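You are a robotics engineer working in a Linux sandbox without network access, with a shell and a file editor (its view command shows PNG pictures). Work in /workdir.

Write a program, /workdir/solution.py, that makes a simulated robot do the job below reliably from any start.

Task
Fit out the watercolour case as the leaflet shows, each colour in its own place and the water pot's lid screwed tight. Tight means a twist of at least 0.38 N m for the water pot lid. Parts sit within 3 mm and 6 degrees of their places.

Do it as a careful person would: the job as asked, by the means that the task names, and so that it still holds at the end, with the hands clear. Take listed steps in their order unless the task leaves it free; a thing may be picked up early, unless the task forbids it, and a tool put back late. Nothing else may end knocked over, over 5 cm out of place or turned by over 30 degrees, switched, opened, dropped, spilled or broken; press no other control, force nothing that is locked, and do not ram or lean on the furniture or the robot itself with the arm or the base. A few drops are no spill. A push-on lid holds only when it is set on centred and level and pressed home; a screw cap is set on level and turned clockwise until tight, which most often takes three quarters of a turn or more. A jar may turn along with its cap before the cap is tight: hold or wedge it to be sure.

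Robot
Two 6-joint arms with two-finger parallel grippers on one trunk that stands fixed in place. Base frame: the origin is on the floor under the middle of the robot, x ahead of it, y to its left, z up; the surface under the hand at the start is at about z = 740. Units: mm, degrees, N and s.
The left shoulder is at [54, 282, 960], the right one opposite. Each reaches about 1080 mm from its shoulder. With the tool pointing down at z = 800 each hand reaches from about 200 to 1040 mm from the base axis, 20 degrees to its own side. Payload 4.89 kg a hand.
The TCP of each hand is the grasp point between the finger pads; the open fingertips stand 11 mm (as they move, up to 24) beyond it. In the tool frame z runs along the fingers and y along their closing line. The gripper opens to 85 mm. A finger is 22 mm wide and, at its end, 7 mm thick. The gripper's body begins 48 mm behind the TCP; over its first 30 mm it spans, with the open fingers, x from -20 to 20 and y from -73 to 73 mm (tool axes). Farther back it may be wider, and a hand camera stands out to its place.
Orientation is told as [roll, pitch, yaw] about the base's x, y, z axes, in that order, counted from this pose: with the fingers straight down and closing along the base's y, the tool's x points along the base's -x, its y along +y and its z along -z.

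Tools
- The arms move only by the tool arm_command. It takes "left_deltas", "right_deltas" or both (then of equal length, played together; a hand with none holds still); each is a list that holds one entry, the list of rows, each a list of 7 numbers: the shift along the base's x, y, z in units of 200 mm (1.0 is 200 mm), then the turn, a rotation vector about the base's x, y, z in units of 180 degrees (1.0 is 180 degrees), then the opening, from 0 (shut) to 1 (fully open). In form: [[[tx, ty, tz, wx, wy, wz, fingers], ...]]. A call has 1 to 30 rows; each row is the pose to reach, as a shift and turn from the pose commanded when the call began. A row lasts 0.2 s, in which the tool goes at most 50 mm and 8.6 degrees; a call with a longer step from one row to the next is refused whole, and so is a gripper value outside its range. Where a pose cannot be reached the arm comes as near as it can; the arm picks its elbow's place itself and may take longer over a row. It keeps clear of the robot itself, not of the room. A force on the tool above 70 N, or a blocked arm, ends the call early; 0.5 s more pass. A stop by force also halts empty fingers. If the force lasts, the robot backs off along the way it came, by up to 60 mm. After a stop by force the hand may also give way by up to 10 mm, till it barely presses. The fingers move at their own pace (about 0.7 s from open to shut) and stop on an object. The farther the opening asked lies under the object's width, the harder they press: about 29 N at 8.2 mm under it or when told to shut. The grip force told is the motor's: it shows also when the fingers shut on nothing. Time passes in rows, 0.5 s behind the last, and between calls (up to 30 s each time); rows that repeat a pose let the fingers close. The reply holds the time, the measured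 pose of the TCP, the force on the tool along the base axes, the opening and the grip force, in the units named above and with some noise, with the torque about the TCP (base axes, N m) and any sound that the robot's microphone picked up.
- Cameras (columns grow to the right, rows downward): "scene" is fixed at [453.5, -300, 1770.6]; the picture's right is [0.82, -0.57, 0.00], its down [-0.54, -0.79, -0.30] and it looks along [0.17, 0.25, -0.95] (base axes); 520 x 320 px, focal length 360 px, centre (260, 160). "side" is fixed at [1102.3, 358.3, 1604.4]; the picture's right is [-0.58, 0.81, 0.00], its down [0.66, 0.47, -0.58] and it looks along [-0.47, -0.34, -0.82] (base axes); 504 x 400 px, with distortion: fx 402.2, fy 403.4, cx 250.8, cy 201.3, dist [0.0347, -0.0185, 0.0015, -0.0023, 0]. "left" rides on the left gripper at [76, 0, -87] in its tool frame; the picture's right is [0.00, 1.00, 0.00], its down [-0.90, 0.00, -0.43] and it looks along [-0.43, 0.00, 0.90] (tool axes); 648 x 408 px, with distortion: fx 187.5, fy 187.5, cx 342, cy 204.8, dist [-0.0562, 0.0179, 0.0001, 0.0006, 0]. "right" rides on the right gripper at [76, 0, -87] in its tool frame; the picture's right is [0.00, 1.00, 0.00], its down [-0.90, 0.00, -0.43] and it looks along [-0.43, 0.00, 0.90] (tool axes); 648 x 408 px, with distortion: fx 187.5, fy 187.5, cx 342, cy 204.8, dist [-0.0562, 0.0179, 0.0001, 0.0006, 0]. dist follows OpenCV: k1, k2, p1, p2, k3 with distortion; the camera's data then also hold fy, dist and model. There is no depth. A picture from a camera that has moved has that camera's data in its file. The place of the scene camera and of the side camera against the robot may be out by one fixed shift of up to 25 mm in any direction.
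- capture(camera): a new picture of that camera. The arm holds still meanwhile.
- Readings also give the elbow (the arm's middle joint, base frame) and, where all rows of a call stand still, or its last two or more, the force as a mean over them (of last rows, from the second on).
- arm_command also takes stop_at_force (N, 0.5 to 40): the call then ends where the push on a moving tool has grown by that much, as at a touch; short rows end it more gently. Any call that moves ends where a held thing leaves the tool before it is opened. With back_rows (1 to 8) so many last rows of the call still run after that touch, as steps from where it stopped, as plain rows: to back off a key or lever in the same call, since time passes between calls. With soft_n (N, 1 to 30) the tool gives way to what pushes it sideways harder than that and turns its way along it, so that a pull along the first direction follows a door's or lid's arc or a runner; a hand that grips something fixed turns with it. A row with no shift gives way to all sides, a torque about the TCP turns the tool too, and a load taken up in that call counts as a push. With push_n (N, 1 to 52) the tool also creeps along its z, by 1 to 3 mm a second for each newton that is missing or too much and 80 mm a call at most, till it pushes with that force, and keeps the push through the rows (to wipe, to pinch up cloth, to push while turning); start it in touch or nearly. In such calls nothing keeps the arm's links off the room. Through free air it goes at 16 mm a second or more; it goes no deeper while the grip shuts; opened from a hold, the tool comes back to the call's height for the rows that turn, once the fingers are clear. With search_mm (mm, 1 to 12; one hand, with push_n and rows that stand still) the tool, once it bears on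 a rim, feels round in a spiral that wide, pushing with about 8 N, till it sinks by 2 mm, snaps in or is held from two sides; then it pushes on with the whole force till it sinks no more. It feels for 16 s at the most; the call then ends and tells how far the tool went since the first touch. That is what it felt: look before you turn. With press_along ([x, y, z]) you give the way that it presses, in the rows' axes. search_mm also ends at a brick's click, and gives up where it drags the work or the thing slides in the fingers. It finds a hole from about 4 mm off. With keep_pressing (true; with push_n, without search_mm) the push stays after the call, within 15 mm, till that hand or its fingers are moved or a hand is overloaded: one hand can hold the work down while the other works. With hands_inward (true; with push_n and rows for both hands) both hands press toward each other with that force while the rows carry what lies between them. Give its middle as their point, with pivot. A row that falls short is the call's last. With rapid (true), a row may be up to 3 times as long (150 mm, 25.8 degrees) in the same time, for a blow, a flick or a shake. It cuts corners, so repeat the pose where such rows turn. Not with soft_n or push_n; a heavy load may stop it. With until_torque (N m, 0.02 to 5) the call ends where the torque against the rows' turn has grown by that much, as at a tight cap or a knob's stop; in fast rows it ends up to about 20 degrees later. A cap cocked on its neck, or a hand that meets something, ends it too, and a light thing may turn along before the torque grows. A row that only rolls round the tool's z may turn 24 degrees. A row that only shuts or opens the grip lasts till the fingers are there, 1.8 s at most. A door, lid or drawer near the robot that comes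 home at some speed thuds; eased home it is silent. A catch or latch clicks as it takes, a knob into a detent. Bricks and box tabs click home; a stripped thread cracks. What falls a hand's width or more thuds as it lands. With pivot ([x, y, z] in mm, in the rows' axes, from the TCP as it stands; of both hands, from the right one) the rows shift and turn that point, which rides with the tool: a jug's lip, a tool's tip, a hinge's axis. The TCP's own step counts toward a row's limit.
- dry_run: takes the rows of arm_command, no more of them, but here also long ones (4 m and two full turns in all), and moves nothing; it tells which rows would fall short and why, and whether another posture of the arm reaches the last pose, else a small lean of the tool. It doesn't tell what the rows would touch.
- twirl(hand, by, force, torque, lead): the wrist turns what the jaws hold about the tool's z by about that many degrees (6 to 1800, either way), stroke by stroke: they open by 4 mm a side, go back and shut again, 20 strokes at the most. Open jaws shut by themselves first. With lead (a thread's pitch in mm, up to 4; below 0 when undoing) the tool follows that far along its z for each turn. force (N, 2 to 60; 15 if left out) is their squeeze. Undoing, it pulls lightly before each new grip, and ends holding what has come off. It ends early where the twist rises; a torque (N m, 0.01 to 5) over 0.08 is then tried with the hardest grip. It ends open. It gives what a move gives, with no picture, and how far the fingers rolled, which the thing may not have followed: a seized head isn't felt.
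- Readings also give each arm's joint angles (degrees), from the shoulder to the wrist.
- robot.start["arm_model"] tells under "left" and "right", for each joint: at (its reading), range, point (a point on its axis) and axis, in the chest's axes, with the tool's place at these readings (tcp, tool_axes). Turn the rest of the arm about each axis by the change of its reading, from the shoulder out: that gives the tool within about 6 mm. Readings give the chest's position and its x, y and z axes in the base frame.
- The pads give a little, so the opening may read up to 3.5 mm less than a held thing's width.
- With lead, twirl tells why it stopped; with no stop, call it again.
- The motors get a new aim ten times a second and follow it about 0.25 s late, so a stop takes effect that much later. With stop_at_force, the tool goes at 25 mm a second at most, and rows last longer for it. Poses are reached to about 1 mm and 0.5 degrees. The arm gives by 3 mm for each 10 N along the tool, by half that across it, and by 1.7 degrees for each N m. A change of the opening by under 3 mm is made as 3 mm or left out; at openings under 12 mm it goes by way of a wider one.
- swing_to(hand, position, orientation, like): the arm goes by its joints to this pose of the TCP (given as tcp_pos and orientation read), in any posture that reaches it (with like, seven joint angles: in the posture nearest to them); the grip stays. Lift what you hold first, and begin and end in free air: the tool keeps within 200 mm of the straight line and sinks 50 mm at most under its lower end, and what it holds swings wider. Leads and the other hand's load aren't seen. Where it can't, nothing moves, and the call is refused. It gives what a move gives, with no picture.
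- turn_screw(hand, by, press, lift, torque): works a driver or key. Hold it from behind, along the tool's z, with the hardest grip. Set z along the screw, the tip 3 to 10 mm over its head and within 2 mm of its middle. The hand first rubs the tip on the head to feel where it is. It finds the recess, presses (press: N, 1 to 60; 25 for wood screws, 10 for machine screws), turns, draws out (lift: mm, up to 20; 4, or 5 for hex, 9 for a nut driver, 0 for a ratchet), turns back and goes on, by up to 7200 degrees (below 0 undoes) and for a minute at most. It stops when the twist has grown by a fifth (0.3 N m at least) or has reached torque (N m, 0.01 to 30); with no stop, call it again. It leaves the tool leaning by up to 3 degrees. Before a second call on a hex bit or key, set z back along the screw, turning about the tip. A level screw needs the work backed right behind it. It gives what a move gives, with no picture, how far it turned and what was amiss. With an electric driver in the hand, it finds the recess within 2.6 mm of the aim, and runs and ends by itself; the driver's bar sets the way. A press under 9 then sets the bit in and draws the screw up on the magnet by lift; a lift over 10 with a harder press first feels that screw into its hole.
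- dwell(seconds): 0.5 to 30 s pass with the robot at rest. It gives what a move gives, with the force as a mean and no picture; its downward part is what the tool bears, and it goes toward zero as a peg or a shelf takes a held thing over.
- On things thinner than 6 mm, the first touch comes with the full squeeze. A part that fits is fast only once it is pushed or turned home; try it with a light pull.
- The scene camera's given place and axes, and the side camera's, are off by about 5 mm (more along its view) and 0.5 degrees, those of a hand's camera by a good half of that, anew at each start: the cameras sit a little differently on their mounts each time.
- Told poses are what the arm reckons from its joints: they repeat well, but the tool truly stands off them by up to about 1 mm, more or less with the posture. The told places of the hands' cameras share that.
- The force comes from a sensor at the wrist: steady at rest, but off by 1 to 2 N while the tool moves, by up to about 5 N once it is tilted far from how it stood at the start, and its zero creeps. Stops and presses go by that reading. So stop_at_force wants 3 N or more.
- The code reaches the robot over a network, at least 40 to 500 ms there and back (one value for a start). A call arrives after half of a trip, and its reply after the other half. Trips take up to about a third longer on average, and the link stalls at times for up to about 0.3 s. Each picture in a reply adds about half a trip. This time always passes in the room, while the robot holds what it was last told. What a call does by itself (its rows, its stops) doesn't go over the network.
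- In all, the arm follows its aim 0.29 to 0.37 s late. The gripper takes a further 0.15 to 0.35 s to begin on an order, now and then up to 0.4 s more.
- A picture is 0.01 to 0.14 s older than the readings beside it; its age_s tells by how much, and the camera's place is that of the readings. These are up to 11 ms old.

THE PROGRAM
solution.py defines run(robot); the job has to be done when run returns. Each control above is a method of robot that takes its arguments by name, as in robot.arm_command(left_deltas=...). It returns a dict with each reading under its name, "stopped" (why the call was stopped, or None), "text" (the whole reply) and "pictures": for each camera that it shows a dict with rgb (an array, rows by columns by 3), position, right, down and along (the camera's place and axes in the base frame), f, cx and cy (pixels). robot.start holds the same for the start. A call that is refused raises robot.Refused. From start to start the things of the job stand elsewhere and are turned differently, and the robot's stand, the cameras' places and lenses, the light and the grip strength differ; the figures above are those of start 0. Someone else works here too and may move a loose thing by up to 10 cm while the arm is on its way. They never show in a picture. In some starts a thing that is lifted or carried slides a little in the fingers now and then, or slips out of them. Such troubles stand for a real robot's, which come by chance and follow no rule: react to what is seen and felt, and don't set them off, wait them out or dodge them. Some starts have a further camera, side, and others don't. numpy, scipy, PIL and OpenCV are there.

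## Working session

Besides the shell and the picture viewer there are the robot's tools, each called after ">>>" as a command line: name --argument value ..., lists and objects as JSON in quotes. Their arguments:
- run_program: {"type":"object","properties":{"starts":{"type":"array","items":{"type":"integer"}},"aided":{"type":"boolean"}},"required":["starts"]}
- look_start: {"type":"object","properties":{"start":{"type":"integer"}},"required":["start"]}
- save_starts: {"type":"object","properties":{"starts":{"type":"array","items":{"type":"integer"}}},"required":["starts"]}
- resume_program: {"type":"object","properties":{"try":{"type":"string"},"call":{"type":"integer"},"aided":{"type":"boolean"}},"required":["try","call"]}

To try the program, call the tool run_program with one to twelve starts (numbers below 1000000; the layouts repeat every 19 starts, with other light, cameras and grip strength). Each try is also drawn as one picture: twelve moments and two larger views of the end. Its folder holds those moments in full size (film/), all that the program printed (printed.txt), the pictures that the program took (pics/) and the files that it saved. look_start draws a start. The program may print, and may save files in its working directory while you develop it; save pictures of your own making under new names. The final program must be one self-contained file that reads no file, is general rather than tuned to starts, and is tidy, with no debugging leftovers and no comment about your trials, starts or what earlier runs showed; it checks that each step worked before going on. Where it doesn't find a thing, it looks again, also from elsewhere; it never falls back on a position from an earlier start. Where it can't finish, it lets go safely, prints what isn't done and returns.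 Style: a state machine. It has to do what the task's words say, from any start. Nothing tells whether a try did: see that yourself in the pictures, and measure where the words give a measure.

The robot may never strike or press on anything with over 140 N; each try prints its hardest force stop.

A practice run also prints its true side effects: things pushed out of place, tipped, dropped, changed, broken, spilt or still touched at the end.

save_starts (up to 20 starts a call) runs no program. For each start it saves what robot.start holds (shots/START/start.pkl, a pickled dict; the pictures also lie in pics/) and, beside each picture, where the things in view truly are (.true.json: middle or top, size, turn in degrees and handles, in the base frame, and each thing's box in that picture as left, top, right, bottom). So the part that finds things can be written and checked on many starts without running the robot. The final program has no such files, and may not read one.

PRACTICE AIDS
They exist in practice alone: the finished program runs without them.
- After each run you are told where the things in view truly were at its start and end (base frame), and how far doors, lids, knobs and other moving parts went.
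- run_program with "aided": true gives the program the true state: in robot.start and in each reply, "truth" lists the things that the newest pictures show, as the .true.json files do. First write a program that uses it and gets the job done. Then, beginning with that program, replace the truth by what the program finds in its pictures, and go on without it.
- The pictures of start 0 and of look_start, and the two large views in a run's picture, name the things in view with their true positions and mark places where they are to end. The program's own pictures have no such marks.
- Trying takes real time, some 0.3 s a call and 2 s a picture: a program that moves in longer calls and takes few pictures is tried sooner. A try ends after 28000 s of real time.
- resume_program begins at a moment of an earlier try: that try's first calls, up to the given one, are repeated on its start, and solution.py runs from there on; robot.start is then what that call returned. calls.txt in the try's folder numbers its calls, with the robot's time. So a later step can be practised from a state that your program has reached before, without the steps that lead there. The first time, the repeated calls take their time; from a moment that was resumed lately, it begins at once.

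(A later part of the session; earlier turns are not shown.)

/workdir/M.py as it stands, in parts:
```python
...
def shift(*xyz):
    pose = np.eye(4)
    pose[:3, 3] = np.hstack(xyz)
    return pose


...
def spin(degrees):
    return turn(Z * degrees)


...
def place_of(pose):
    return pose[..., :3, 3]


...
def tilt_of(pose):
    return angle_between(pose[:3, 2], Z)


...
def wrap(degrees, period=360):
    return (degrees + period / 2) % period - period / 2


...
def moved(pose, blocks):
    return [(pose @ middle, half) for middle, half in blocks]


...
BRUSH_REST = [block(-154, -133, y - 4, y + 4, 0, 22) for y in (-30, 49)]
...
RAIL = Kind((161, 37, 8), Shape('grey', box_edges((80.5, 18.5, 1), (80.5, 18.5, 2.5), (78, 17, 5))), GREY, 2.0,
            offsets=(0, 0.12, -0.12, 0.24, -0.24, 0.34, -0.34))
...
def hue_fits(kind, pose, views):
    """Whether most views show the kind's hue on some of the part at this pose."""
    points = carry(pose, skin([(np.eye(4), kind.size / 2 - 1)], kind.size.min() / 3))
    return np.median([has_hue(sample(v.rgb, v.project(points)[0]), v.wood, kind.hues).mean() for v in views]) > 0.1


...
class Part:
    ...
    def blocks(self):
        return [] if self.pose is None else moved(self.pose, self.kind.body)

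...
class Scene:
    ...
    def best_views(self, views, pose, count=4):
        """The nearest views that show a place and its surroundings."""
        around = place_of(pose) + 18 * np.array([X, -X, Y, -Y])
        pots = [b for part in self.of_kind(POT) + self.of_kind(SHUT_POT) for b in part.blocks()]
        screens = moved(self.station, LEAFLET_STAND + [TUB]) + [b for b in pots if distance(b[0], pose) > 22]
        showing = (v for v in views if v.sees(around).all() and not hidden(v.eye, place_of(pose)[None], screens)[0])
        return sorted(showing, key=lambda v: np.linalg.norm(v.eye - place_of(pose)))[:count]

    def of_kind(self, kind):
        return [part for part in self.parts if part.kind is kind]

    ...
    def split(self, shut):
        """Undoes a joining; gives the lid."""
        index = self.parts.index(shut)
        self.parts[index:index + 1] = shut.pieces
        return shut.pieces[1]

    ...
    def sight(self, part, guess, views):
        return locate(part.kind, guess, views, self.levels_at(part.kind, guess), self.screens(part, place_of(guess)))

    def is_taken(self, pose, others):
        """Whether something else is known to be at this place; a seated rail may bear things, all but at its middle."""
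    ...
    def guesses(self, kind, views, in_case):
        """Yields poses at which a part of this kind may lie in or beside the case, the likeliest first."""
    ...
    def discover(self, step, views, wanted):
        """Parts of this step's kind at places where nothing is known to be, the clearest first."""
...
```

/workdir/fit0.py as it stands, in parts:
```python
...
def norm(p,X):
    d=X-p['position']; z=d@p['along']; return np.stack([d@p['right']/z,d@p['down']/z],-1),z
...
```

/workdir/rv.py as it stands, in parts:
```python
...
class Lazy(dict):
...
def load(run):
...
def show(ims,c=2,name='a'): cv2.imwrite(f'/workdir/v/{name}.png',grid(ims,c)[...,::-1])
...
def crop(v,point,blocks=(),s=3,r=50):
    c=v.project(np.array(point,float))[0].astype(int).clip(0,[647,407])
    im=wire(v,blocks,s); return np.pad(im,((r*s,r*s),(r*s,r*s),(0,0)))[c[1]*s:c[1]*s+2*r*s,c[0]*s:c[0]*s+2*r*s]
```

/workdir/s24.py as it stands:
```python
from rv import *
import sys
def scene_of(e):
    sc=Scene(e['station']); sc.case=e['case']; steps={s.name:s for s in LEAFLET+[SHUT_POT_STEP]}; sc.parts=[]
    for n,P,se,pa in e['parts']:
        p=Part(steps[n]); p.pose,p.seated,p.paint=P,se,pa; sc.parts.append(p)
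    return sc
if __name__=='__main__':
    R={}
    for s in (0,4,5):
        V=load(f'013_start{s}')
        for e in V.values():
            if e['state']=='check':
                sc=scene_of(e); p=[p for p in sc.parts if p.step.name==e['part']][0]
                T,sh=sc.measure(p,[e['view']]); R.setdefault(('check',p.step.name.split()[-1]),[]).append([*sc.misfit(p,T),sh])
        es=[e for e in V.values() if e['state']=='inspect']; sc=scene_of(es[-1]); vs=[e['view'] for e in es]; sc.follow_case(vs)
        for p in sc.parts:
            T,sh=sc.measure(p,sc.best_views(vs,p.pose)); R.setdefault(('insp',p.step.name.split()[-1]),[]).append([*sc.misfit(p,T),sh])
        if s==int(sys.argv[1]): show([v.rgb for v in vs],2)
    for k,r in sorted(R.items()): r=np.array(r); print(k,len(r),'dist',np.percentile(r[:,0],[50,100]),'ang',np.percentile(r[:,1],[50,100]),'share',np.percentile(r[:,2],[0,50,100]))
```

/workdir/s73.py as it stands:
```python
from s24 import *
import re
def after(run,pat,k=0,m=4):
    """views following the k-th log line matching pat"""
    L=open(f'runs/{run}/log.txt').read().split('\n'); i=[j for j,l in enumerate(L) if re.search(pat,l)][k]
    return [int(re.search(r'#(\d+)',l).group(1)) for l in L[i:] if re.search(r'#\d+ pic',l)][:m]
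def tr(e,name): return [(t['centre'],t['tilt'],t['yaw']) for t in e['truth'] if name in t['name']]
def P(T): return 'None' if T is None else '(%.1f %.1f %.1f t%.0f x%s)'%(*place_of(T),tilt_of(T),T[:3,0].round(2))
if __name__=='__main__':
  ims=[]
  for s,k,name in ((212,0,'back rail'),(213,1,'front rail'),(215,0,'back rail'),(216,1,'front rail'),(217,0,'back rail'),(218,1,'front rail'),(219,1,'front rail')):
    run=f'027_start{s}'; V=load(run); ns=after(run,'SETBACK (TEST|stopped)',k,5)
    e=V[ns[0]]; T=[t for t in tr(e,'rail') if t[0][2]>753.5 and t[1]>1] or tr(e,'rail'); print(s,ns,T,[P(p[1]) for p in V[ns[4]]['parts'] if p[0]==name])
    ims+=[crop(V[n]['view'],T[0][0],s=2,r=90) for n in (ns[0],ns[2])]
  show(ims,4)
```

View /workdir/v/a.png

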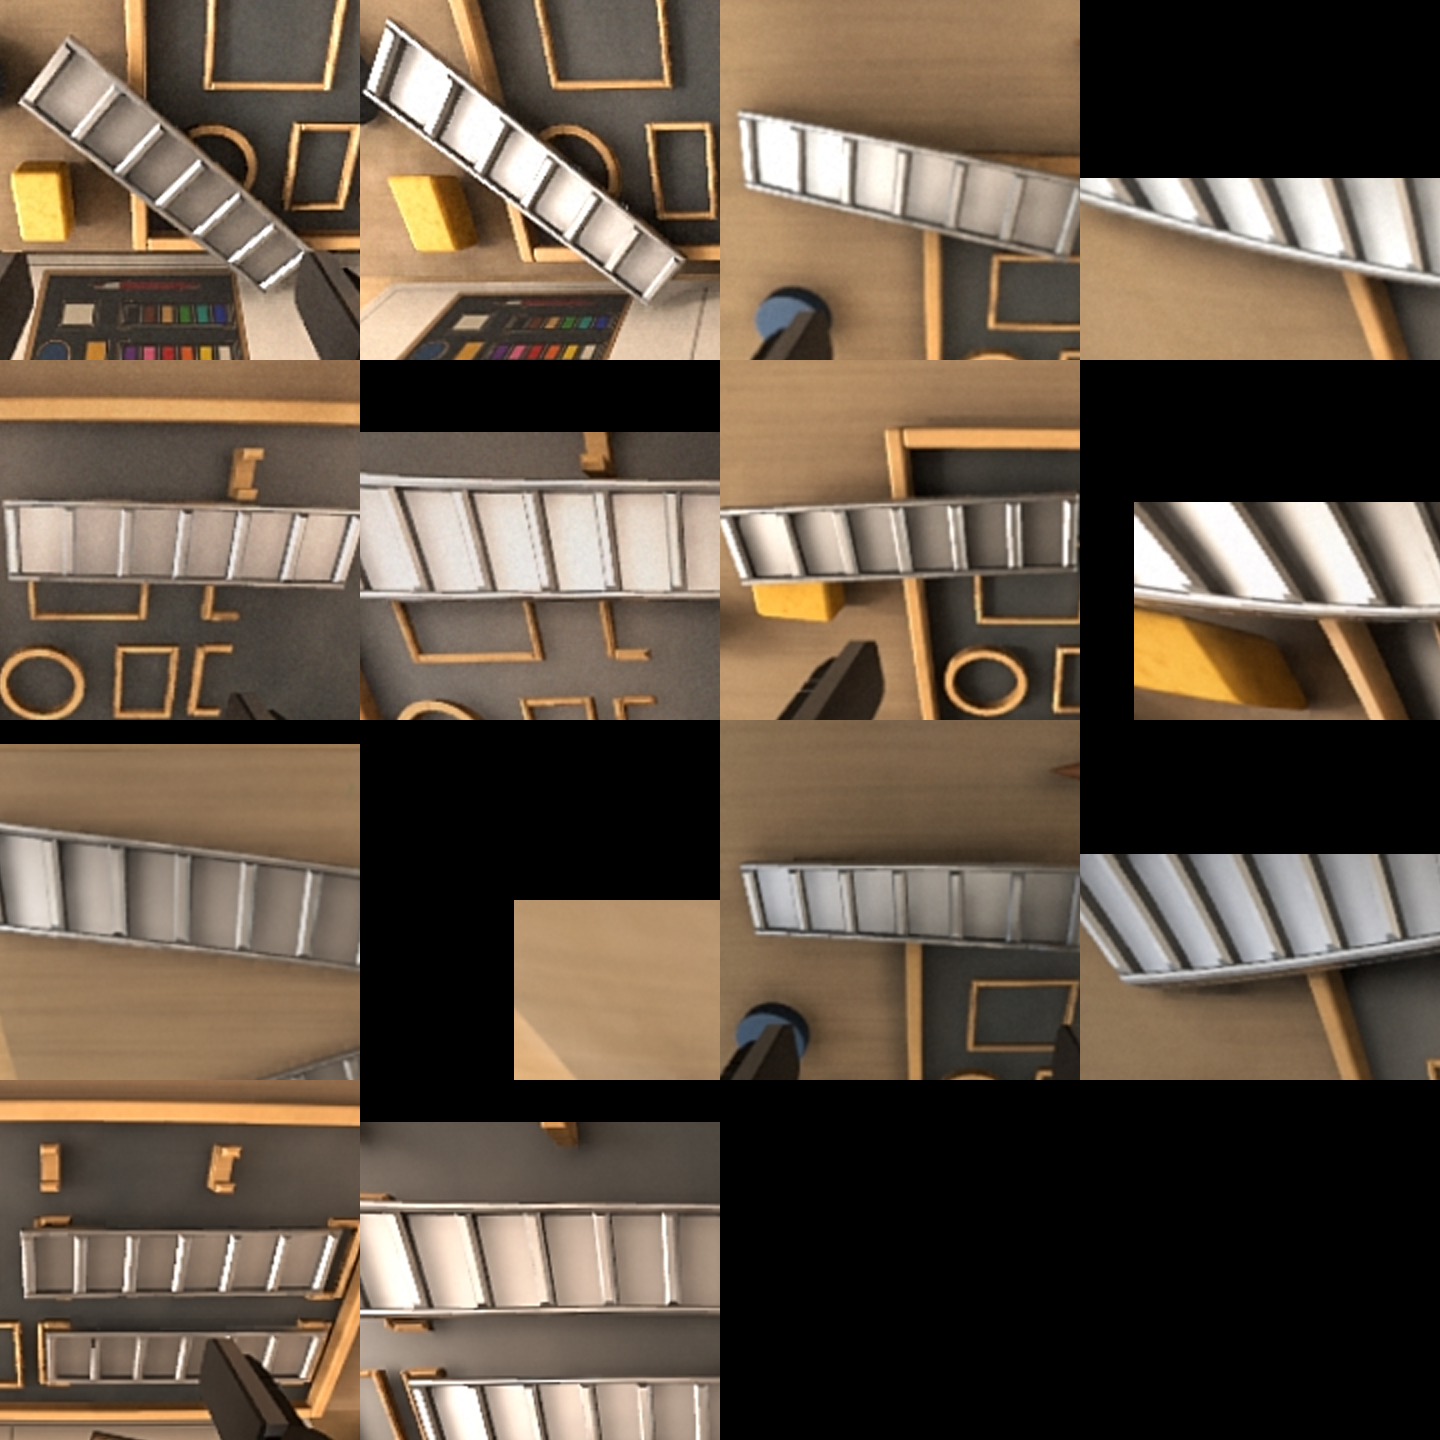

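```bash
cd /workdir && export OMP_NUM_THREADS=1 && cat > s74.py <<'E'
from s73 import *
CASES=((212,0,'back rail'),(213,1,'front rail'),(215,0,'back rail'),(216,1,'front rail'),(217,0,'back rail'),(218,1,'front rail'),(219,1,'front rail'))
for s,k,name in CASES:
    run=f'027_start{s}'; V=load(run); ns=after(run,'SETBACK (TEST|stopped)',k,4)
    e=V[ns[0]]; sc=scene_of(e); p=[q for q in sc.parts if q.step.name==name][0]; vs=[V[n]['view'] for n in ns]
    print(s,tr(e,'rail'),[P(q.pose) for q in sc.parts[:2]])
    for inc in (False,True):
        for i,g in enumerate(itertools.islice(sc.guesses(RAIL,vs,inc),4)):
            near=sc.best_views(vs,g); tk=sc.is_taken(g,[]); h=len(near)>1 and hue_fits(RAIL,g,near)
            r=sc.sight(p,g,near) if h else None
            print('   ',inc,P(g),'taken',tk,len(near),h,r and (round(r.share,2),P(r.pose),sc.is_taken(r.pose,[])))
E
python s74.py
```

```text
212 [([764.0, -88.0, 771.0], 0, 48.0), ([650.0, -245.0, 753.0], 0, -90.0)] ['None', '(650.3 -245.9 752.8 t0 x[ 0.  1. -0.])']
    False (650.0 -193.7 749.8 t0 x[0.03 1.   0.  ]) taken True 1 False None
    False (650.0 -247.7 749.8 t0 x[-0.03  1.    0.  ]) taken True 1 False None
    False (650.0 -221.7 749.8 t0 x[0.03 1.   0.  ]) taken True 1 False None
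    False (648.0 -267.7 749.8 t0 x[0.03 1.   0.  ]) taken True 1 False None
    True (652.9 -9.4 760.8 t0 x[-0.03  1.    0.  ]) taken False 2 True (np.float64(0.28), '(656.2 -3.6 760.8 t180 x[0.02 1.   0.  ])', False)
    True (712.9 160.6 760.8 t0 x[1. 0. 0.]) taken False 2 True (np.float64(0.51), '(622.4 150.7 795.3 t57 x[ 0.99  0.09 -0.12])', False)
    True (698.9 92.6 760.8 t0 x[0.03 1.   0.  ]) taken False 4 True (np.float64(0.14), '(695.9 71.7 760.8 t180 x[0.01 1.   0.  ])', False)
    True (650.9 -33.4 760.8 t0 x[0.03 1.   0.  ]) taken False 2 True (np.float64(0.29), '(656.4 -3.5 760.8 t180 x[0.02 1.   0.  ])', False)
213 [([729.0, -173.0, 769.0], 12, -99.0), ([858.0, 43.0, 761.0], 0, 89.0)] ['(857.9 42.3 760.9 t0 x[-0.02 -1.   -0.  ])', 'None']
    False (732.9 -166.8 749.9 t0 x[0.17 0.98 0.  ]) taken True 2 True (np.float64(0.36), '(732.2 -173.5 752.9 t0 x[ 0.2   0.98 -0.  ])', False)
    False (722.9 -222.8 749.9 t0 x[0.24 0.97 0.  ]) taken False 2 True (np.float64(0.35), '(735.5 -174.7 752.9 t0 x[ 0.24  0.97 -0.  ])', False)
    False (728.9 -192.8 749.9 t0 x[0.17 0.98 0.  ]) taken False 2 True (np.float64(0.36), '(732.2 -173.5 752.9 t0 x[ 0.2   0.98 -0.  ])', False)
    False (814.9 -248.8 749.9 t0 x[0.03 1.   0.  ]) taken True 3 True (np.float64(0.18), '(815.7 -316.9 752.9 t180 x[ 0.02  1.   -0.  ])', False)
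    True (858.9 42.9 760.9 t0 x[0.03 1.   0.  ]) taken True 3 True (np.float64(0.8), '(858.4 42.4 760.9 t0 x[ 0.03  1.   -0.  ])', True)
    True (856.9 -9.1 760.9 t0 x[0.03 1.   0.  ]) taken False 3 True (np.float64(0.8), '(858.4 42.4 760.9 t0 x[ 0.03  1.   -0.  ])', True)
    True (858.9 64.9 760.9 t0 x[0.03 1.   0.  ]) taken False 2 True (np.float64(0.8), '(858.4 42.3 760.9 t0 x[ 0.03  1.   -0.  ])', True)
    True (810.9 -61.1 760.9 t0 x[-1.    0.07  0.  ]) taken False 3 True (np.float64(0.24), '(749.7 -58.2 763.9 t180 x[-1.    0.03  0.  ])', False)
215 [([781.0, -5.0, 766.0], 1, -91.0), ([760.0, -350.0, 753.0], 0, 69.0)] ['None', '(760.1 -350.7 753.1 t0 x[0.36 0.93 0.  ])']
    False (951.0 -137.0 750.1 t0 x[0.03 1.   0.  ]) taken True 0 False None
    False (745.0 -199.0 750.1 t0 x[0.03 1.   0.  ]) taken True 1 False None
    False (939.0 23.0 750.1 t0 x[-0.03  1.    0.  ]) taken True 0 False None
    False (935.0 127.0 750.1 t0 x[-0.1   0.99  0.  ]) taken True 0 False None
    True (783.2 -4.9 761.1 t0 x[0.03 1.   0.  ]) taken False 4 True (np.float64(0.53), '(782.2 -6.2 764.1 t0 x[ 0.02  1.   -0.  ])', False)
    True (781.2 -24.9 761.1 t0 x[0.03 1.   0.  ]) taken False 4 True (np.float64(0.53), '(782.2 -6.2 764.1 t0 x[ 0.02  1.   -0.  ])', False)
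    True (749.2 -24.9 761.1 t0 x[-0.03  1.    0.  ]) taken False 2 True (np.float64(0.42), '(749.5 -2.4 772.7 t144 x[0.   1.   0.02])', False)
    True (789.2 103.1 761.1 t0 x[0.1  0.99 0.  ]) taken False 4 True (np.float64(0.43), '(782.3 12.5 766.8 t2 x[0.01 1.   0.01])', False)
216 [([710.0, 46.0, 761.0], 0, -90.0), ([621.0, -159.0, 771.0], 2, -88.0)] ['(710.3 45.7 760.8 t0 x[-0.  1. -0.])', 'None']
    False (678.7 -333.0 749.8 t0 x[0.03 1.   0.  ]) taken True 2 True (np.float64(0.34), '(682.8 -390.2 752.8 t0 x[-0.04  1.   -0.  ])', True)
    False (624.7 -173.0 749.8 t0 x[-0.03  1.    0.  ]) taken False 3 True (np.float64(0.5), '(622.2 -157.8 765.5 t24 x[-0.03  1.   -0.03])', True)
    False (770.7 -87.0 749.8 t0 x[0.31 0.95 0.  ]) taken True 2 True (np.float64(0.16), '(788.5 -44.6 752.8 t180 x[0.38 0.92 0.  ])', True)
    False (626.7 -205.0 749.8 t0 x[-0.03  1.    0.  ]) taken False 3 True (np.float64(0.47), '(621.3 -157.6 767.4 t21 x[-0.02  1.   -0.05])', True)
    True (709.2 45.2 760.8 t0 x[-0.03  1.    0.  ]) taken True 4 True (np.float64(0.66), '(709.9 45.8 760.8 t0 x[-0.  1. -0.])', True)
    True (709.2 -4.8 760.8 t0 x[0.03 1.   0.  ]) taken False 3 True (np.float64(0.72), '(709.8 46.0 760.8 t0 x[-0.  1. -0.])', True)
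    True (709.2 77.2 760.8 t0 x[-0.03  1.    0.  ]) taken False 4 True (np.float64(0.66), '(709.9 45.8 760.8 t0 x[-0.  1. -0.])', True)
    True (665.2 -60.8 760.8 t0 x[-1.    0.07  0.  ]) taken False 3 True (np.float64(0.13), '(752.6 -66.1 760.8 t0 x[-1.    0.04 -0.  ])', True)
217 [([689.0, -296.0, 753.0], 0, -96.0), ([767.0, -219.0, 753.0], 0, -71.0)] ['None', '(689.0 -295.5 752.9 t0 x[0.11 0.99 0.  ])']
    False (689.8 -285.7 749.9 t0 x[0.1  0.99 0.  ]) taken True 2 True (np.float64(0.86), '(689.2 -295.4 752.9 t0 x[ 0.11  0.99 -0.  ])', True)
    False (767.8 -217.7 749.9 t0 x[-0.31  0.95  0.  ]) taken False 2 True (np.float64(0.86), '(767.3 -217.9 752.9 t0 x[-0.32  0.95  0.  ])', False)
    False (687.8 -305.7 749.9 t0 x[0.1  0.99 0.  ]) taken True 2 True (np.float64(0.86), '(689.2 -295.4 752.9 t0 x[ 0.11  0.99 -0.  ])', True)
    False (757.8 -189.7 749.9 t0 x[-0.31  0.95  0.  ]) taken False 2 True (np.float64(0.86), '(767.3 -217.9 752.9 t0 x[-0.32  0.95  0.  ])', False)
    True (750.1 -23.0 760.9 t0 x[-0.03  1.    0.  ]) taken False 2 True (np.float64(0.28), '(748.8 -2.3 778.0 t171 x[-0.01  0.99  0.13])', False)
    True (804.1 -11.0 760.9 t0 x[-1.    0.07  0.  ]) taken False 3 True (np.float64(0.12), '(747.9 -13.4 760.9 t180 x[-1.   -0.02  0.  ])', False)
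    True (878.1 81.0 760.9 t0 x[0.03 1.   0.  ]) taken False 2 True (np.float64(0.17), '(881.1 117.7 777.3 t126 x[-0.01  1.    0.02])', False)
    True (818.1 25.0 760.9 t0 x[1. 0. 0.]) taken False 3 True (np.float64(0.0), '(789.1 25.0 760.9 t0 x[1. 0. 0.])', False)
218 [([627.0, -314.0, 771.0], 13, -88.0), ([760.0, -104.0, 761.0], 0, -90.0)] ['(760.1 -104.1 761.0 t0 x[0. 1. 0.])', 'None']
    False (622.9 -314.7 750.0 t0 x[-0.1   0.99  0.  ]) taken True 2 True (np.float64(0.54), '(630.9 -313.1 753.0 t0 x[ 0.01  1.   -0.  ])', True)
    False (624.9 -334.7 750.0 t0 x[-0.03  1.    0.  ]) taken False 2 True (np.float64(0.54), '(630.9 -313.1 753.0 t0 x[ 0.01  1.   -0.  ])', True)
    False (620.9 -286.7 750.0 t0 x[-0.1   0.99  0.  ]) taken True 2 True (np.float64(0.51), '(630.9 -313.1 753.0 t0 x[ 0.01  1.   -0.  ])', True)
    False (626.9 -360.7 750.0 t0 x[-0.1   0.99  0.  ]) taken False 3 True (np.float64(0.43), '(630.9 -313.1 753.0 t0 x[ 0.01  1.   -0.  ])', True)
    True (760.8 -104.7 761.0 t0 x[0.03 1.   0.  ]) taken True 3 True (np.float64(0.84), '(761.2 -104.1 761.0 t0 x[ 0.  1. -0.])', True)
    True (760.8 -82.7 761.0 t0 x[-0.03  1.    0.  ]) taken False 2 True (np.float64(0.84), '(761.2 -104.2 761.0 t0 x[ 0.  1. -0.])', True)
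    True (760.8 -154.7 761.0 t0 x[0.03 1.   0.  ]) taken False 3 True (np.float64(0.84), '(761.2 -104.1 761.0 t0 x[ 0.  1. -0.])', True)
    True (762.8 -134.7 761.0 t0 x[-0.03  1.    0.  ]) taken False 3 True (np.float64(0.84), '(761.2 -104.1 761.0 t0 x[ 0.  1. -0.])', True)
219 [([710.0, 96.0, 761.0], 0, -90.0), ([649.0, 86.0, 764.0], 2, 90.0)] ['(710.3 95.9 761.2 t0 x[-0.  1.  0.])', 'None']
    False (737.1 -226.9 750.2 t0 x[-0.1   0.99  0.  ]) taken True 2 True (np.float64(0.17), '(741.0 -272.3 753.2 t180 x[-0.11  0.99 -0.  ])', False)
    False (739.1 -246.9 750.2 t0 x[-0.1   0.99  0.  ]) taken False 0 False None
    False (771.1 -36.9 750.2 t0 x[0.31 0.95 0.  ]) taken True 3 True (np.float64(0.27), '(769.2 -35.4 753.2 t180 x[0.26 0.97 0.  ])', True)
    False (777.1 119.1 750.2 t0 x[-0.17  0.98  0.  ]) taken True 0 False None
    True (711.2 95.4 761.2 t0 x[0.03 1.   0.  ]) taken True 2 True (np.float64(0.73), '(710.4 96.0 761.2 t0 x[0. 1. 0.])', True)
    True (649.2 85.4 761.2 t0 x[-0.03  1.    0.  ]) taken False 4 True (np.float64(0.65), '(649.2 85.4 765.0 t2 x[ 0.    1.   -0.03])', False)
    True (649.2 113.4 761.2 t0 x[-0.03  1.    0.  ]) taken False 4 True (np.float64(0.65), '(649.2 85.4 765.0 t2 x[ 0.    1.   -0.03])', False)
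    True (649.2 7.4 761.2 t0 x[0.03 1.   0.  ]) taken False 4 True (np.float64(0.52), '(649.0 84.5 764.2 t0 x[ 0.  1. -0.])', False)
```

```bash
cd /workdir && export OMP_NUM_THREADS=1 && f(){ grep -v '#[0-9]* [lr] \|#[0-9]* pic\|recover\|  case (' runs/$1/log.txt | grep -v '^ *[0-9.]*      ' | cut -c1-200; }; f 027_start215 | grep -A42 -m1 'look back rail' | tail -34; echo ......; f 027_start215 | grep -B3 -A22 -m1 'recover red\|bring red'; echo; echo 219; f 027_start219 | grep -A75 -m1 'look white pan' | grep -v 'take \|seek '
```

```text
 151.2   seen (782.5 63.2 767.8|t1.7 y89.2) 0.44  plan left seat (782.0 62.8 788.6|t1.7 h89.2) > (860.2 95.9 781.9|t0.0 h90.1) w37/51
 151.2 look back rail cpu22
 156.4   seen (782.6 78.7 768.0|t1.5 y89.3) 0.47  plan left seat (782.0 78.6 788.8|t1.5 h89.3) > (860.2 95.9 781.9|t0.0 h90.1) w37/51
 156.4 look back rail cpu22
 159.9   seen (782.5 78.7 768.7|t1.6 y89.7) 0.44  plan left seat (782.0 78.4 789.5|t1.6 h89.7) > (860.2 95.9 781.9|t0.0 h90.1) w37/51
 159.9 take back rail cpu23
 167.8 bring back rail cpu23
 169.5 seat back rail cpu23
 173.9   height 2.5
 195.8 check back rail cpu23
 195.8 seek back rail cpu23
 204.4   NOTSEATED back rail 4
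 204.4   SETBACK it does not lie in its seat
 204.4 look back rail cpu26
 213.4   seen (860.6 31.8 764.1|t0.0 y89.5) 0.54 TRUE pan rail e[ 0.6 19.8 -1.9] t2 y-91.0 plan left seat (860.8 51.2 784.9|t0.0 h89.5) > (860.4 115.6 781.9|t0.0 h90.1) w37/51
 213.4 look back rail cpu27
 217.2   seen (861.0 70.3 764.1|t0.0 y89.5) 0.52  plan left seat (861.0 70.3 784.9|t0.0 h89.5) > (860.4 96.3 781.9|t0.0 h90.1) w37/51
 217.2 look back rail cpu27
 220.7   SETBACK it is not where it was seen
 220.7 seek back rail cpu27
 229.2 look back rail cpu32
 229.2   SETBACK no way to take it
 229.2 seek back rail cpu32
 247.6 look back rail cpu36
 247.6   SETBACK no way to take it
 247.6 seek back rail cpu36
 258.4 look back rail cpu41
 258.4   SETBACK no way to take it
 258.4 seek back rail cpu41
 269.7 look back rail cpu45
 269.7   SETBACK no way to take it
 269.7 seek back rail cpu45
 280.9 look back rail cpu52
 297.3   seen (860.4 11.6 764.1|t0.0 y89.5) 0.83 TRUE pan rail e[ 0.4 -0.4 -1.9] t2 y-91.0 plan left seat (860.3 -7.7 784.9|t0.0 h89.5) > (860.7 76.3 781.9|t0.0 h89.9) w37/51
......
 517.2 look red pan cpu65
 521.4   seen (632.1 156.1 751.8|t21.3 y114.5) 0.80 TRUE red paint pan e[ 0.1  0.1 -1.2] t24 y-67.0 plan left seat (623.7 156.5 773.2|t21.3 h-65.5) > (860.5 82.3 790.1|t0.0 h-89.9) w30/44
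 521.4 take red pan cpu65
 529.1 bring red pan cpu65
 531.0   SETBACK TEST DROP
 535.9 seek red pan cpu65
 544.3 look red pan cpu69
 544.3   SETBACK no way to take it
 544.3 seek red pan cpu74
 559.8 look red pan cpu79
 559.8   SETBACK no way to take it
 559.8 seek red pan cpu85
 577.0 look brush cpu88
 585.8   seen (672.0 63.1 762.8|t0.0 y-88.6) 0.87  plan left lay (672.3 50.8 783.1|t0.0 h-88.6) > (680.4 283.6 774.4|t0.0 h90.0) w10/24
 585.8 take brush cpu88
 593.7 bring brush cpu88
 595.4   SETBACK TEST DROP
 600.4 seek brush cpu89
 608.6 look brush cpu93
 618.2   seen (672.3 87.8 765.0|t5.8 y-74.7) 0.90  plan left lay (678.9 63.7 782.9|t0.8 h-74.7) > (680.4 297.4 780.7|t5.0 h90.0) w10/24
 618.2 take brush cpu93
 626.0 bring brush cpu93
 632.7 lay brush cpu93
 636.3   height 5.1
 639.7 look red pan cpu93
 639.7   SETBACK no way to take it

219
 443.7 look white pan cpu64
 454.4   seen (708.7 154.2 767.5|t66.4 y94.7) 0.53  plan left lay (705.3 153.1 793.3|t9.7 h-89.8) > (687.5 271.1 777.8|t40.0 h-0.0) w30/44
 465.8   SETBACK the grip missed
 475.8 look white pan cpu69
 486.7   seen (707.6 152.8 769.7|t90.0 y90.1) 0.62  plan left lay (707.6 146.9 795.3|t15.0 h90.1) > (705.4 249.1 773.4|t55.0 h-90.0) w30/44
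 486.7 look white pan cpu70
 492.5   seen (708.0 150.8 773.4|t96.2 y89.1) 0.64  plan left lay (709.0 140.7 794.0|t26.2 h90.9) > (705.4 253.5 773.8|t50.0 h-90.0) w30/44
 504.3   SETBACK the grip missed
 514.6 look white pan cpu75
 526.8   seen (708.8 151.1 766.6|t109.7 y87.6) 0.59  plan left lay (710.7 134.9 793.2|t34.9 h90.9) > (705.4 244.6 775.4|t55.0 h-90.0) w30/44
 538.1   SETBACK the grip missed
 549.2 look white pan cpu81
 561.7   seen (707.9 150.9 766.9|t111.0 y91.2) 0.58  plan left lay (707.3 134.0 793.1|t36.1 h90.0) > (705.4 244.6 775.4|t55.0 h-90.0) w30/44
 573.2   SETBACK the grip missed
 583.5 look white pan cpu86
 595.0   SETBACK it is not where it was seen
 607.6 look white pan cpu91
 621.0   SETBACK it is not where it was seen
 631.2 look white pan cpu95
 640.6   SETBACK it is not where it was seen
 650.0 look white pan cpu102
 672.0 look beige pan cpu113
 681.5   seen (601.4 273.2 756.2|t0.0 y19.2) 0.78 TRUE beige paint pan e[0.4 0.2 0.2] t0 y-161.0 plan left lay (601.4 273.2 779.2|t0.0 h19.2) > (680.5 271.1 779.2|t0.0 h-0.0) w30/44
 681.5 peep beige pan cpu114
 684.7   shadows [np.float32(7.312663), None]
 684.7 look white pan cpu114
 699.4 look white pan cpu122
 716.8 look white pan cpu131
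 734.9 look white pan cpu141
 756.1 look white pan cpu152
 783.0 look yellow pan cpu159
 789.4   seen (651.3 393.1 756.2|t0.0 y105.9) 0.78 TRUE yellow paint pan e[0.3 0.1 0.2] t0 y106.0 plan left seat (651.3 393.1 779.2|t0.0 h-74.1) > (709.6 134.8 790.2|t0.0 h-90.0) w30/44
 798.8 bring yellow pan cpu160
 801.5   held TRUE yellow paint pan e[-0.2 -0.3  1.5] t1 y90.0 case (665.2 40.0 749.2|t0.0 y0.1)
 801.5 seat yellow pan cpu160
 807.0   height 1.3
 810.9 check yellow pan cpu160
 810.9 look orange pan cpu160
 816.9   seen (591.5 515.9 747.2|t0.0 y161.7) 0.72 TRUE orange paint pan e[ 0.5 -0.1  0.2] t0 y-18.0 plan left seat (591.5 515.9 770.2|t0.0 h-18.3) > (710.1 108.6 790.2|t0.0 h-89.9) w30/44
 826.0 bring orange pan cpu160
 829.6   held TRUE orange paint pan e[0.4 0.1 0.5] t0 y-90.0 case (664.9 39.4 749.2|t0.0 y-0.0)
 829.6 seat orange pan cpu160
 835.0   height 0.1
 838.7 check orange pan cpu160
 838.7 look red pan cpu160
 843.3   seen (642.2 343.9 756.2|t0.0 y117.1) 0.79 TRUE red paint pan e[ 0.2 -0.1  0.2] t0 y117.0 plan left seat (642.2 343.9 779.2|t0.0 h-62.9) > (709.9 81.9 790.2|t0.0 h-90.0) w30/44
 852.2 bring red pan cpu160
 855.2   held TRUE red paint pan e[ 0.2 -1.   0.6] t1 y90.0 case (665.0 39.9 749.2|t0.0 y0.0)
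 855.2 seat red pan cpu160
 860.9   height 0.1
```

```bash
cd /workdir && export OMP_NUM_THREADS=1 && grep -n ' white pan (\| white pan None\|front rail (\|front rail None\|SETBACK' runs/027_start219/log.txt | head -44 | cut -c1-150; grep ' red pan (' runs/027_start215/log.txt | tail -22 | awk 'NR%4==0' | cut -c1-150; cat > s75.py <<'E'
from s73 import *
ims=[]
run='027_start215'; V=load(run); ns=after(run,'SETBACK no way',8,4); print(tr(V[ns[0]],'red'))
sc=scene_of(V[ns[0]]); p=[q for q in sc.parts if q.step.name=='red pan'][0]
ims+=[crop(V[n]['view'],[695,111,756],p.blocks()+moved(sc.station,BRUSH_REST),s=4,r=45) for n in ns]
run='027_start219'; V=load(run); ns=after(run,'look white pan',1,2)+after(run,'look white pan',3,2)
for n in ns:
    sc=scene_of(V[n]); p=[q for q in sc.parts if q.step.name=='white pan'][0]
    ims+=[crop(V[n]['view'],[708,152,767],p.blocks(),s=4,r=45)]
show(ims,4)
E
python s75.py
```

```text
78: 106.3      front rail (606.5 -349.5 753.2|t0.0 y74.9) 0.82  
79: 106.3      white pan (563.0 463.7 756.2|t0.0 y33.2) 0.74 ? 
109: 137.3   SETBACK TEST DROP
126: 159.5      front rail (606.5 -349.5 753.2|t0.0 y74.9) 0.82  
127: 159.5      white pan (563.0 463.7 756.2|t0.0 y33.2) 0.74 ? 
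177: 202.4      front rail (606.5 -349.5 753.2|t0.0 y74.9) 0.82  
178: 202.4      white pan (563.0 463.7 756.2|t0.0 y33.2) 0.74 ? 
209: 229.7   SETBACK TEST DROP
226: 250.2      front rail (812.2 -240.5 744.2|t180.0 y-59.9) 0.55  
227: 250.2      white pan (563.0 463.7 756.2|t0.0 y33.2) 0.74 ? 
250: 270.1   SETBACK it is not where it was seen
263: 282.3      front rail (765.9 -103.0 772.2|t105.0 y90.2) 0.52  
264: 282.3      white pan (708.4 47.9 772.4|t53.5 y89.4) 0.85 ? 
282: 282.3   SETBACK no way to take it
295: 299.9      front rail (764.7 -112.1 774.3|t104.4 y90.3) 0.41  
296: 299.9      white pan (707.9 52.2 769.2|t52.7 y89.2) 0.56 ? 
326: 322.2   SETBACK TEST DROP
342: 336.8      front rail (763.4 -125.4 763.5|t118.1 y86.2) 0.62  
343: 336.8      white pan (707.9 52.2 769.2|t52.7 y89.2) 0.56 ? 
380: 365.0   SETBACK no way to take it
393: 375.0      front rail (648.0 86.8 761.2|t0.0 y89.6) 0.68  
394: 375.0      white pan (708.1 154.5 769.5|t58.1 y90.2) 0.66 ? 
447: 443.7      front rail (649.0 95.7 761.2|t0.0 y90.0) 0.77  S
448: 443.7      white pan (707.2 154.8 769.8|t60.5 y92.1) 0.51 ? 
477: 465.8   SETBACK the grip missed
490: 475.8      front rail (648.6 95.5 761.2|t0.0 y90.0) 0.77  S
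491: 475.8      white pan (708.3 154.1 767.7|t74.7 y93.2) 0.54 ? 
526: 504.3   SETBACK the grip missed
539: 514.6      front rail (648.8 95.9 761.2|t0.0 y90.1) 0.77  S
540: 514.6      white pan (707.9 149.9 768.8|t106.0 y90.3) 0.55 ? 
569: 538.1   SETBACK the grip missed
582: 549.2      front rail (648.9 95.6 761.2|t0.0 y90.0) 0.77  S
583: 549.2      white pan (708.6 150.1 766.2|t105.4 y95.9) 0.59 ? 
612: 573.2   SETBACK the grip missed
625: 583.5      front rail (648.9 95.7 761.2|t0.0 y90.0) 0.77  S
626: 583.5      white pan (708.5 150.9 766.0|t108.7 y93.8) 0.53 ? 
648: 595.0   SETBACK it is not where it was seen
661: 607.6      front rail (648.8 95.8 761.2|t0.0 y90.0) 0.77  S
662: 607.6      white pan (742.0 524.6 753.5|t32.1 y143.9) 0.52 ? 
684: 621.0   SETBACK it is not where it was seen
697: 631.2      front rail (648.8 95.8 761.2|t0.0 y90.0) 0.77  S
698: 631.2      white pan (765.6 199.4 761.0|t79.2 y1.3) 0.35 ? 
720: 640.6   SETBACK it is not where it was seen
733: 650.0      front rail (649.1 96.3 761.2|t0.0 y89.9) 0.77  S
 827.8      red pan (798.9 32.9 764.1|t0.0 y90.1) 0.36  
1002.7      red pan (858.4 89.9 764.1|t0.0 y91.6) 0.49 ? 
1107.7      red pan (695.9 110.8 756.1|t180.0 y-109.8) 0.73 ? 
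1227.7      red pan (695.8 110.8 756.1|t0.0 y67.8) 0.66 ? 
1288.2      red pan (696.1 110.7 756.1|t0.0 y68.3) 0.67 ? 
[([695.0, 111.0, 756.0], 180, -111.0)]
```

View /workdir/v/a.png

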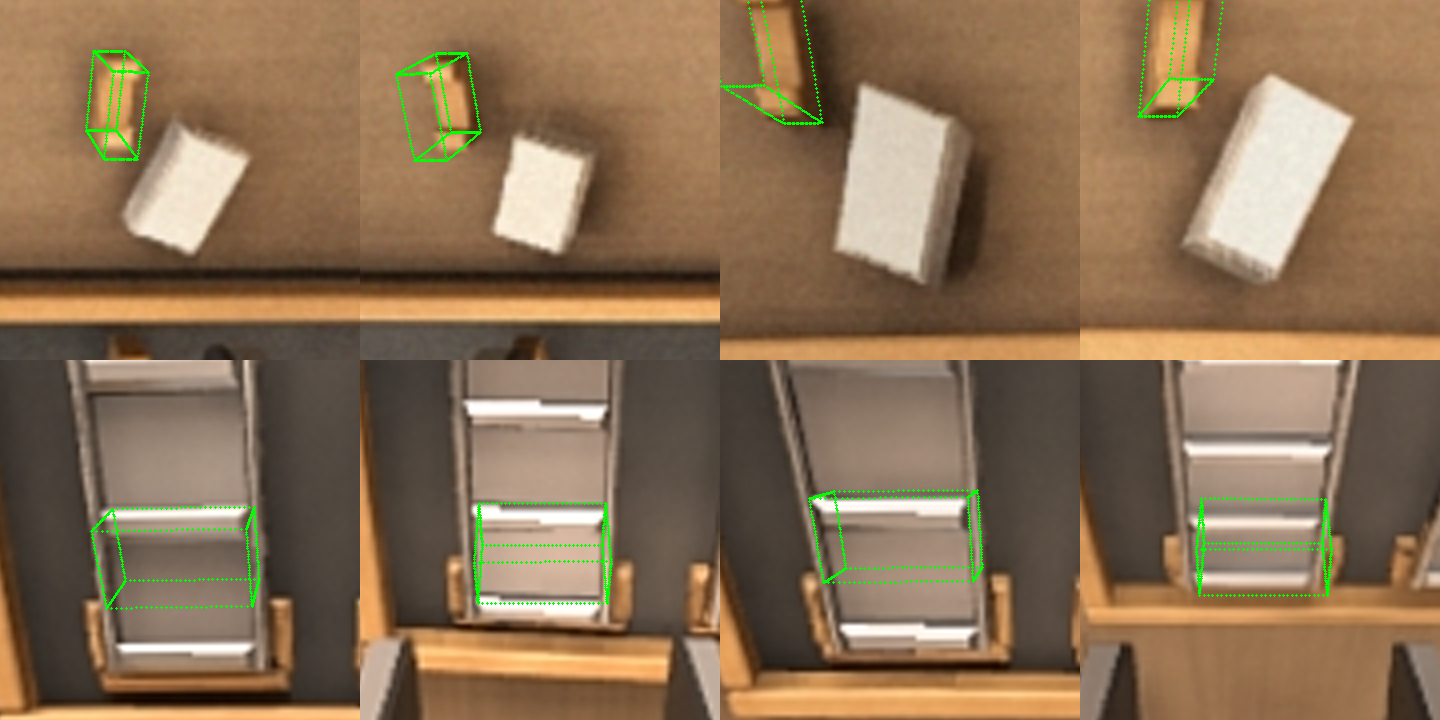

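```bash
cd /workdir && export OMP_NUM_THREADS=1 && grep -c ' nudge ' runs/02[2-7]_*/log.txt | grep -v ':0'; cat > railset.py <<'E'
from s73 import *
out=[]
for d in sorted(glob.glob('runs/02[2467]_start*')):
    run=d.split('/')[1]
    try: V=load(run)
    except Exception as x: print(run,x); continue
    groups=[]
    for n,e in V.items():
        if e['state'] in('seek','look') and e['truth'] and e['part'] and 'rail' in e['part']:
            g=groups[-1] if groups else None
            if g and V[g[-1]]['state']==e['state'] and n-g[-1]<=3 and not(e['state']=='look' and len(g)==2): g.append(n)
            else: groups.append([n])
    seen={}
    for g in groups:
        if len(g)>4 or len(g)<2: continue
        e=V[g[0]]; T={tuple(t['centre']):t for n in g for t in V[n]['truth'] if 'rail' in t['name']}
        if not T: continue
        aim=np.mean([place_of(V[n]['tool']) for n in g[-1:]],0) if e['state']=='look' else np.mean([V[n]['view'].eye for n in g],0)+[55,0,0]
        t=min(T.values(),key=lambda t:np.linalg.norm(np.array(t['centre'][:2])-aim[:2]))
        if np.linalg.norm(np.array(t['centre'][:2])-aim[:2])>110: continue
        key=(e['state'],tuple(np.round(np.array(t['centre'])/4)))
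        seen[key]=seen.get(key,0)+1
        if seen[key]>2: continue
        out.append(dict(run=run,ns=g,state=e['state'],truth=t,others=[o for o in T.values() if o is not t],es=[dict(V[n]) for n in g]))
pickle.dump(out,open('cache/railset.pkl','wb'))
import collections; print(collections.Counter((o['state'],'mat' if o['truth']['centre'][2]<754 else 'seat' if o['truth']['centre'][2]==761 else 'odd') for o in out))
E
python railset.py; cat > t_rail.py <<'E'
from s73 import *
from multiprocessing import Pool
D=pickle.load(open('cache/railset.pkl','rb'))
def one(o):
    t=o['truth']; vs=[Lazy(e)['view'] for e in o['es']]; sc=scene_of(o['es'][0]); c=np.array(t['centre']); cls='mat' if c[2]<754 else 'seat' if c[2]==761 else 'odd'
    rails=sc.of_kind(RAIL); p=rails[0]; q=rails[1]
    p.pose=q.pose=None; p.seated=q.seated=False
    for x in o['others']: q.pose=shift(x['centre'])@spin(x['yaw']); q.seated=x['centre'][2]==761
    rng=np.random.default_rng(o['ns'][0]); t0=time.time()
    if o['state']=='seek':
        f=sc.discover(p.step,vs,1); r=(f[0].share,f[0].pose) if f else None
    else:
        g=shift(c+rng.normal(0,1.2,3))@spin(t['yaw']+rng.normal(0,1)); r=sc.sight(p,g,vs)[:2]
    if r is None: return o['run'],o['ns'][0],o['state'],cls,t,None,time.time()-t0
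    e=(place_of(r[1])-c)@spin(t['yaw'])[:3,:3]; ye=wrap(np.degrees(np.arctan2(r[1][1,0],r[1][0,0]))-t['yaw'],180)
    return o['run'],o['ns'][0],o['state'],cls,t,np.r_[e,ye,tilt_of(r[1])-t['tilt'],r[0]],time.time()-t0
if __name__=='__main__':
    R=Pool(2).map(one,D); G={}
    for run,n,st,cls,t,e,dt in R:
        bad=e is None or np.abs(e[:3]).max()>2.6 or abs(e[4])>8 or e[5]<.45
        G.setdefault((st,cls),[]).append(None if bad else e)
        if bad: print(run,n,st,cls,t['centre'],t['tilt'],None if e is None else e.round(2),'%.0fs'%dt)
    for k,g in sorted(G.items()):
        a=np.array([e for e in g if e is not None]); print(k,len(a),'/',len(g),'rms',np.sqrt((a[:,:5]**2).mean(0)),'share',np.percentile(a[:,5],[0,50]))
E
time python t_rail.py
```

```text
runs/023_start126/log.txt:2
runs/025_start202/log.txt:2
Counter({('look', 'mat'): 71, ('seek', 'seat'): 63, ('look', 'odd'): 23, ('seek', 'odd'): 9, ('seek', 'mat'): 6, ('look', 'seat'): 2})
022_start104 224 look odd [625.0, -318.0, 770.0] 12 [ -0.58  -2.53 -16.84   1.17 -12.     0.57] 0s
022_start104 228 look odd [625.0, -318.0, 770.0] 12 [-2.08 -1.37 -8.99  0.71 -9.13  0.73] 0s
022_start108 74 seek seat [860.0, -104.0, 761.0] 0 [11.75 -0.1  -0.24 -0.64  2.74  0.67] 2s
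024_start117 80 look odd [747.0, -148.0, 770.0] 169 [ 0.55  0.09  0.93 -0.14  8.43  0.72] 0s
024_start117 96 seek seat [760.0, 96.0, 761.0] 180 [ 0.11  0.61  2.92 -0.02 -0.    0.49] 5s
024_start117 140 seek seat [760.0, 96.0, 761.0] 180 [-0.35  0.62  2.92  0.05 -0.    0.52] 5s
024_start117 148 look seat [760.0, 96.0, 761.0] 180 [ 0.46 -0.17  2.92  0.05 -0.    0.51] 0s
024_start117 706 look seat [761.0, 96.0, 761.0] 180 [-0.43  0.15  2.92 -0.28 -0.    0.62] 0s
024_start121 60 look mat [600.0, -295.0, 753.0] 0 [47.11 -0.54 -0.27 -0.4   0.    0.2 ] 0s
024_start124 99 seek seat [710.0, 96.0, 761.0] 0 [-112.65  145.19    0.66  -77.49  105.51    0.59] 2s
024_start130 75 seek seat [859.0, -54.0, 761.0] 0 [-110.13  146.2    -2.7   -78.76   99.19    0.59] 2s
024_start134 75 seek seat [760.0, -104.0, 761.0] 0 [-12.66   0.21   1.83  -0.52   2.86   0.57] 2s
026_start117 99 look odd [748.0, -148.0, 770.0] 169 [ 3.4  -0.13 -3.56  0.1  -0.91  0.63] 0s
027_start213 96 look odd [757.0, -182.0, 766.0] 15 [ -5.36  -3.05 -16.54  -1.07 -12.83   0.4 ] 0s
027_start215 97 look odd [781.0, -5.0, 766.0] 1 [-24.22   0.83  -1.94   0.23  -1.     0.42] 0s
027_start215 101 look odd [781.0, -5.0, 766.0] 1 [-66.64   0.13   3.02   0.34   1.36   0.43] 0s
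027_start215 133 look odd [860.0, 12.0, 766.0] 2 [-19.23   0.23  -1.94   0.48  -2.     0.54] 0s
027_start215 137 look odd [860.0, 12.0, 766.0] 2 [-58.32  -0.05  -1.94   0.46  -2.     0.52] 0s
027_start216 97 look odd [666.0, -40.0, 766.0] 1 [24.36 -0.33 -2.37 -0.48  3.41  0.54] 0s
027_start216 101 look odd [666.0, -40.0, 766.0] 1 [18.45  0.03  0.89 -0.14  0.87  0.58] 0s
027_start217 97 look mat [767.0, -219.0, 753.0] 0 [14.78  0.32 -0.14 -0.41  0.    0.23] 0s
027_start218 279 look odd [627.0, -314.0, 771.0] 13 [ -0.7   -1.23 -17.97   0.9  -13.     0.61] 0s
027_start219 133 seek seat [710.0, 96.0, 761.0] 0 [336.28 102.02 -16.8   33.31 180.     0.56] 1s
('look', 'mat') 69 / 71 rms [0.48 0.31 0.27 0.25 0.  ] share [0.65 0.82]
('look', 'odd') 11 / 23 rms [0.56 0.6  1.02 0.37 1.87] share [0.57 0.77]Traceback (most recent call last):
  File "/workdir/t_rail.py", line 24, in <module>
    a=np.array([e for e in g if e is not None]); print(k,len(a),'/',len(g),'rms',np.sqrt((a[:,:5]**2).mean(0)),'share',np.percentile(a[:,5],[0,50]))
                                                                                          ~^^^^^^
IndexError: too many indices for array: array is 1-dimensional, but 2 were indexed

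real	2m14.278s
user	4m9.397s
sys	0m0.784s
```

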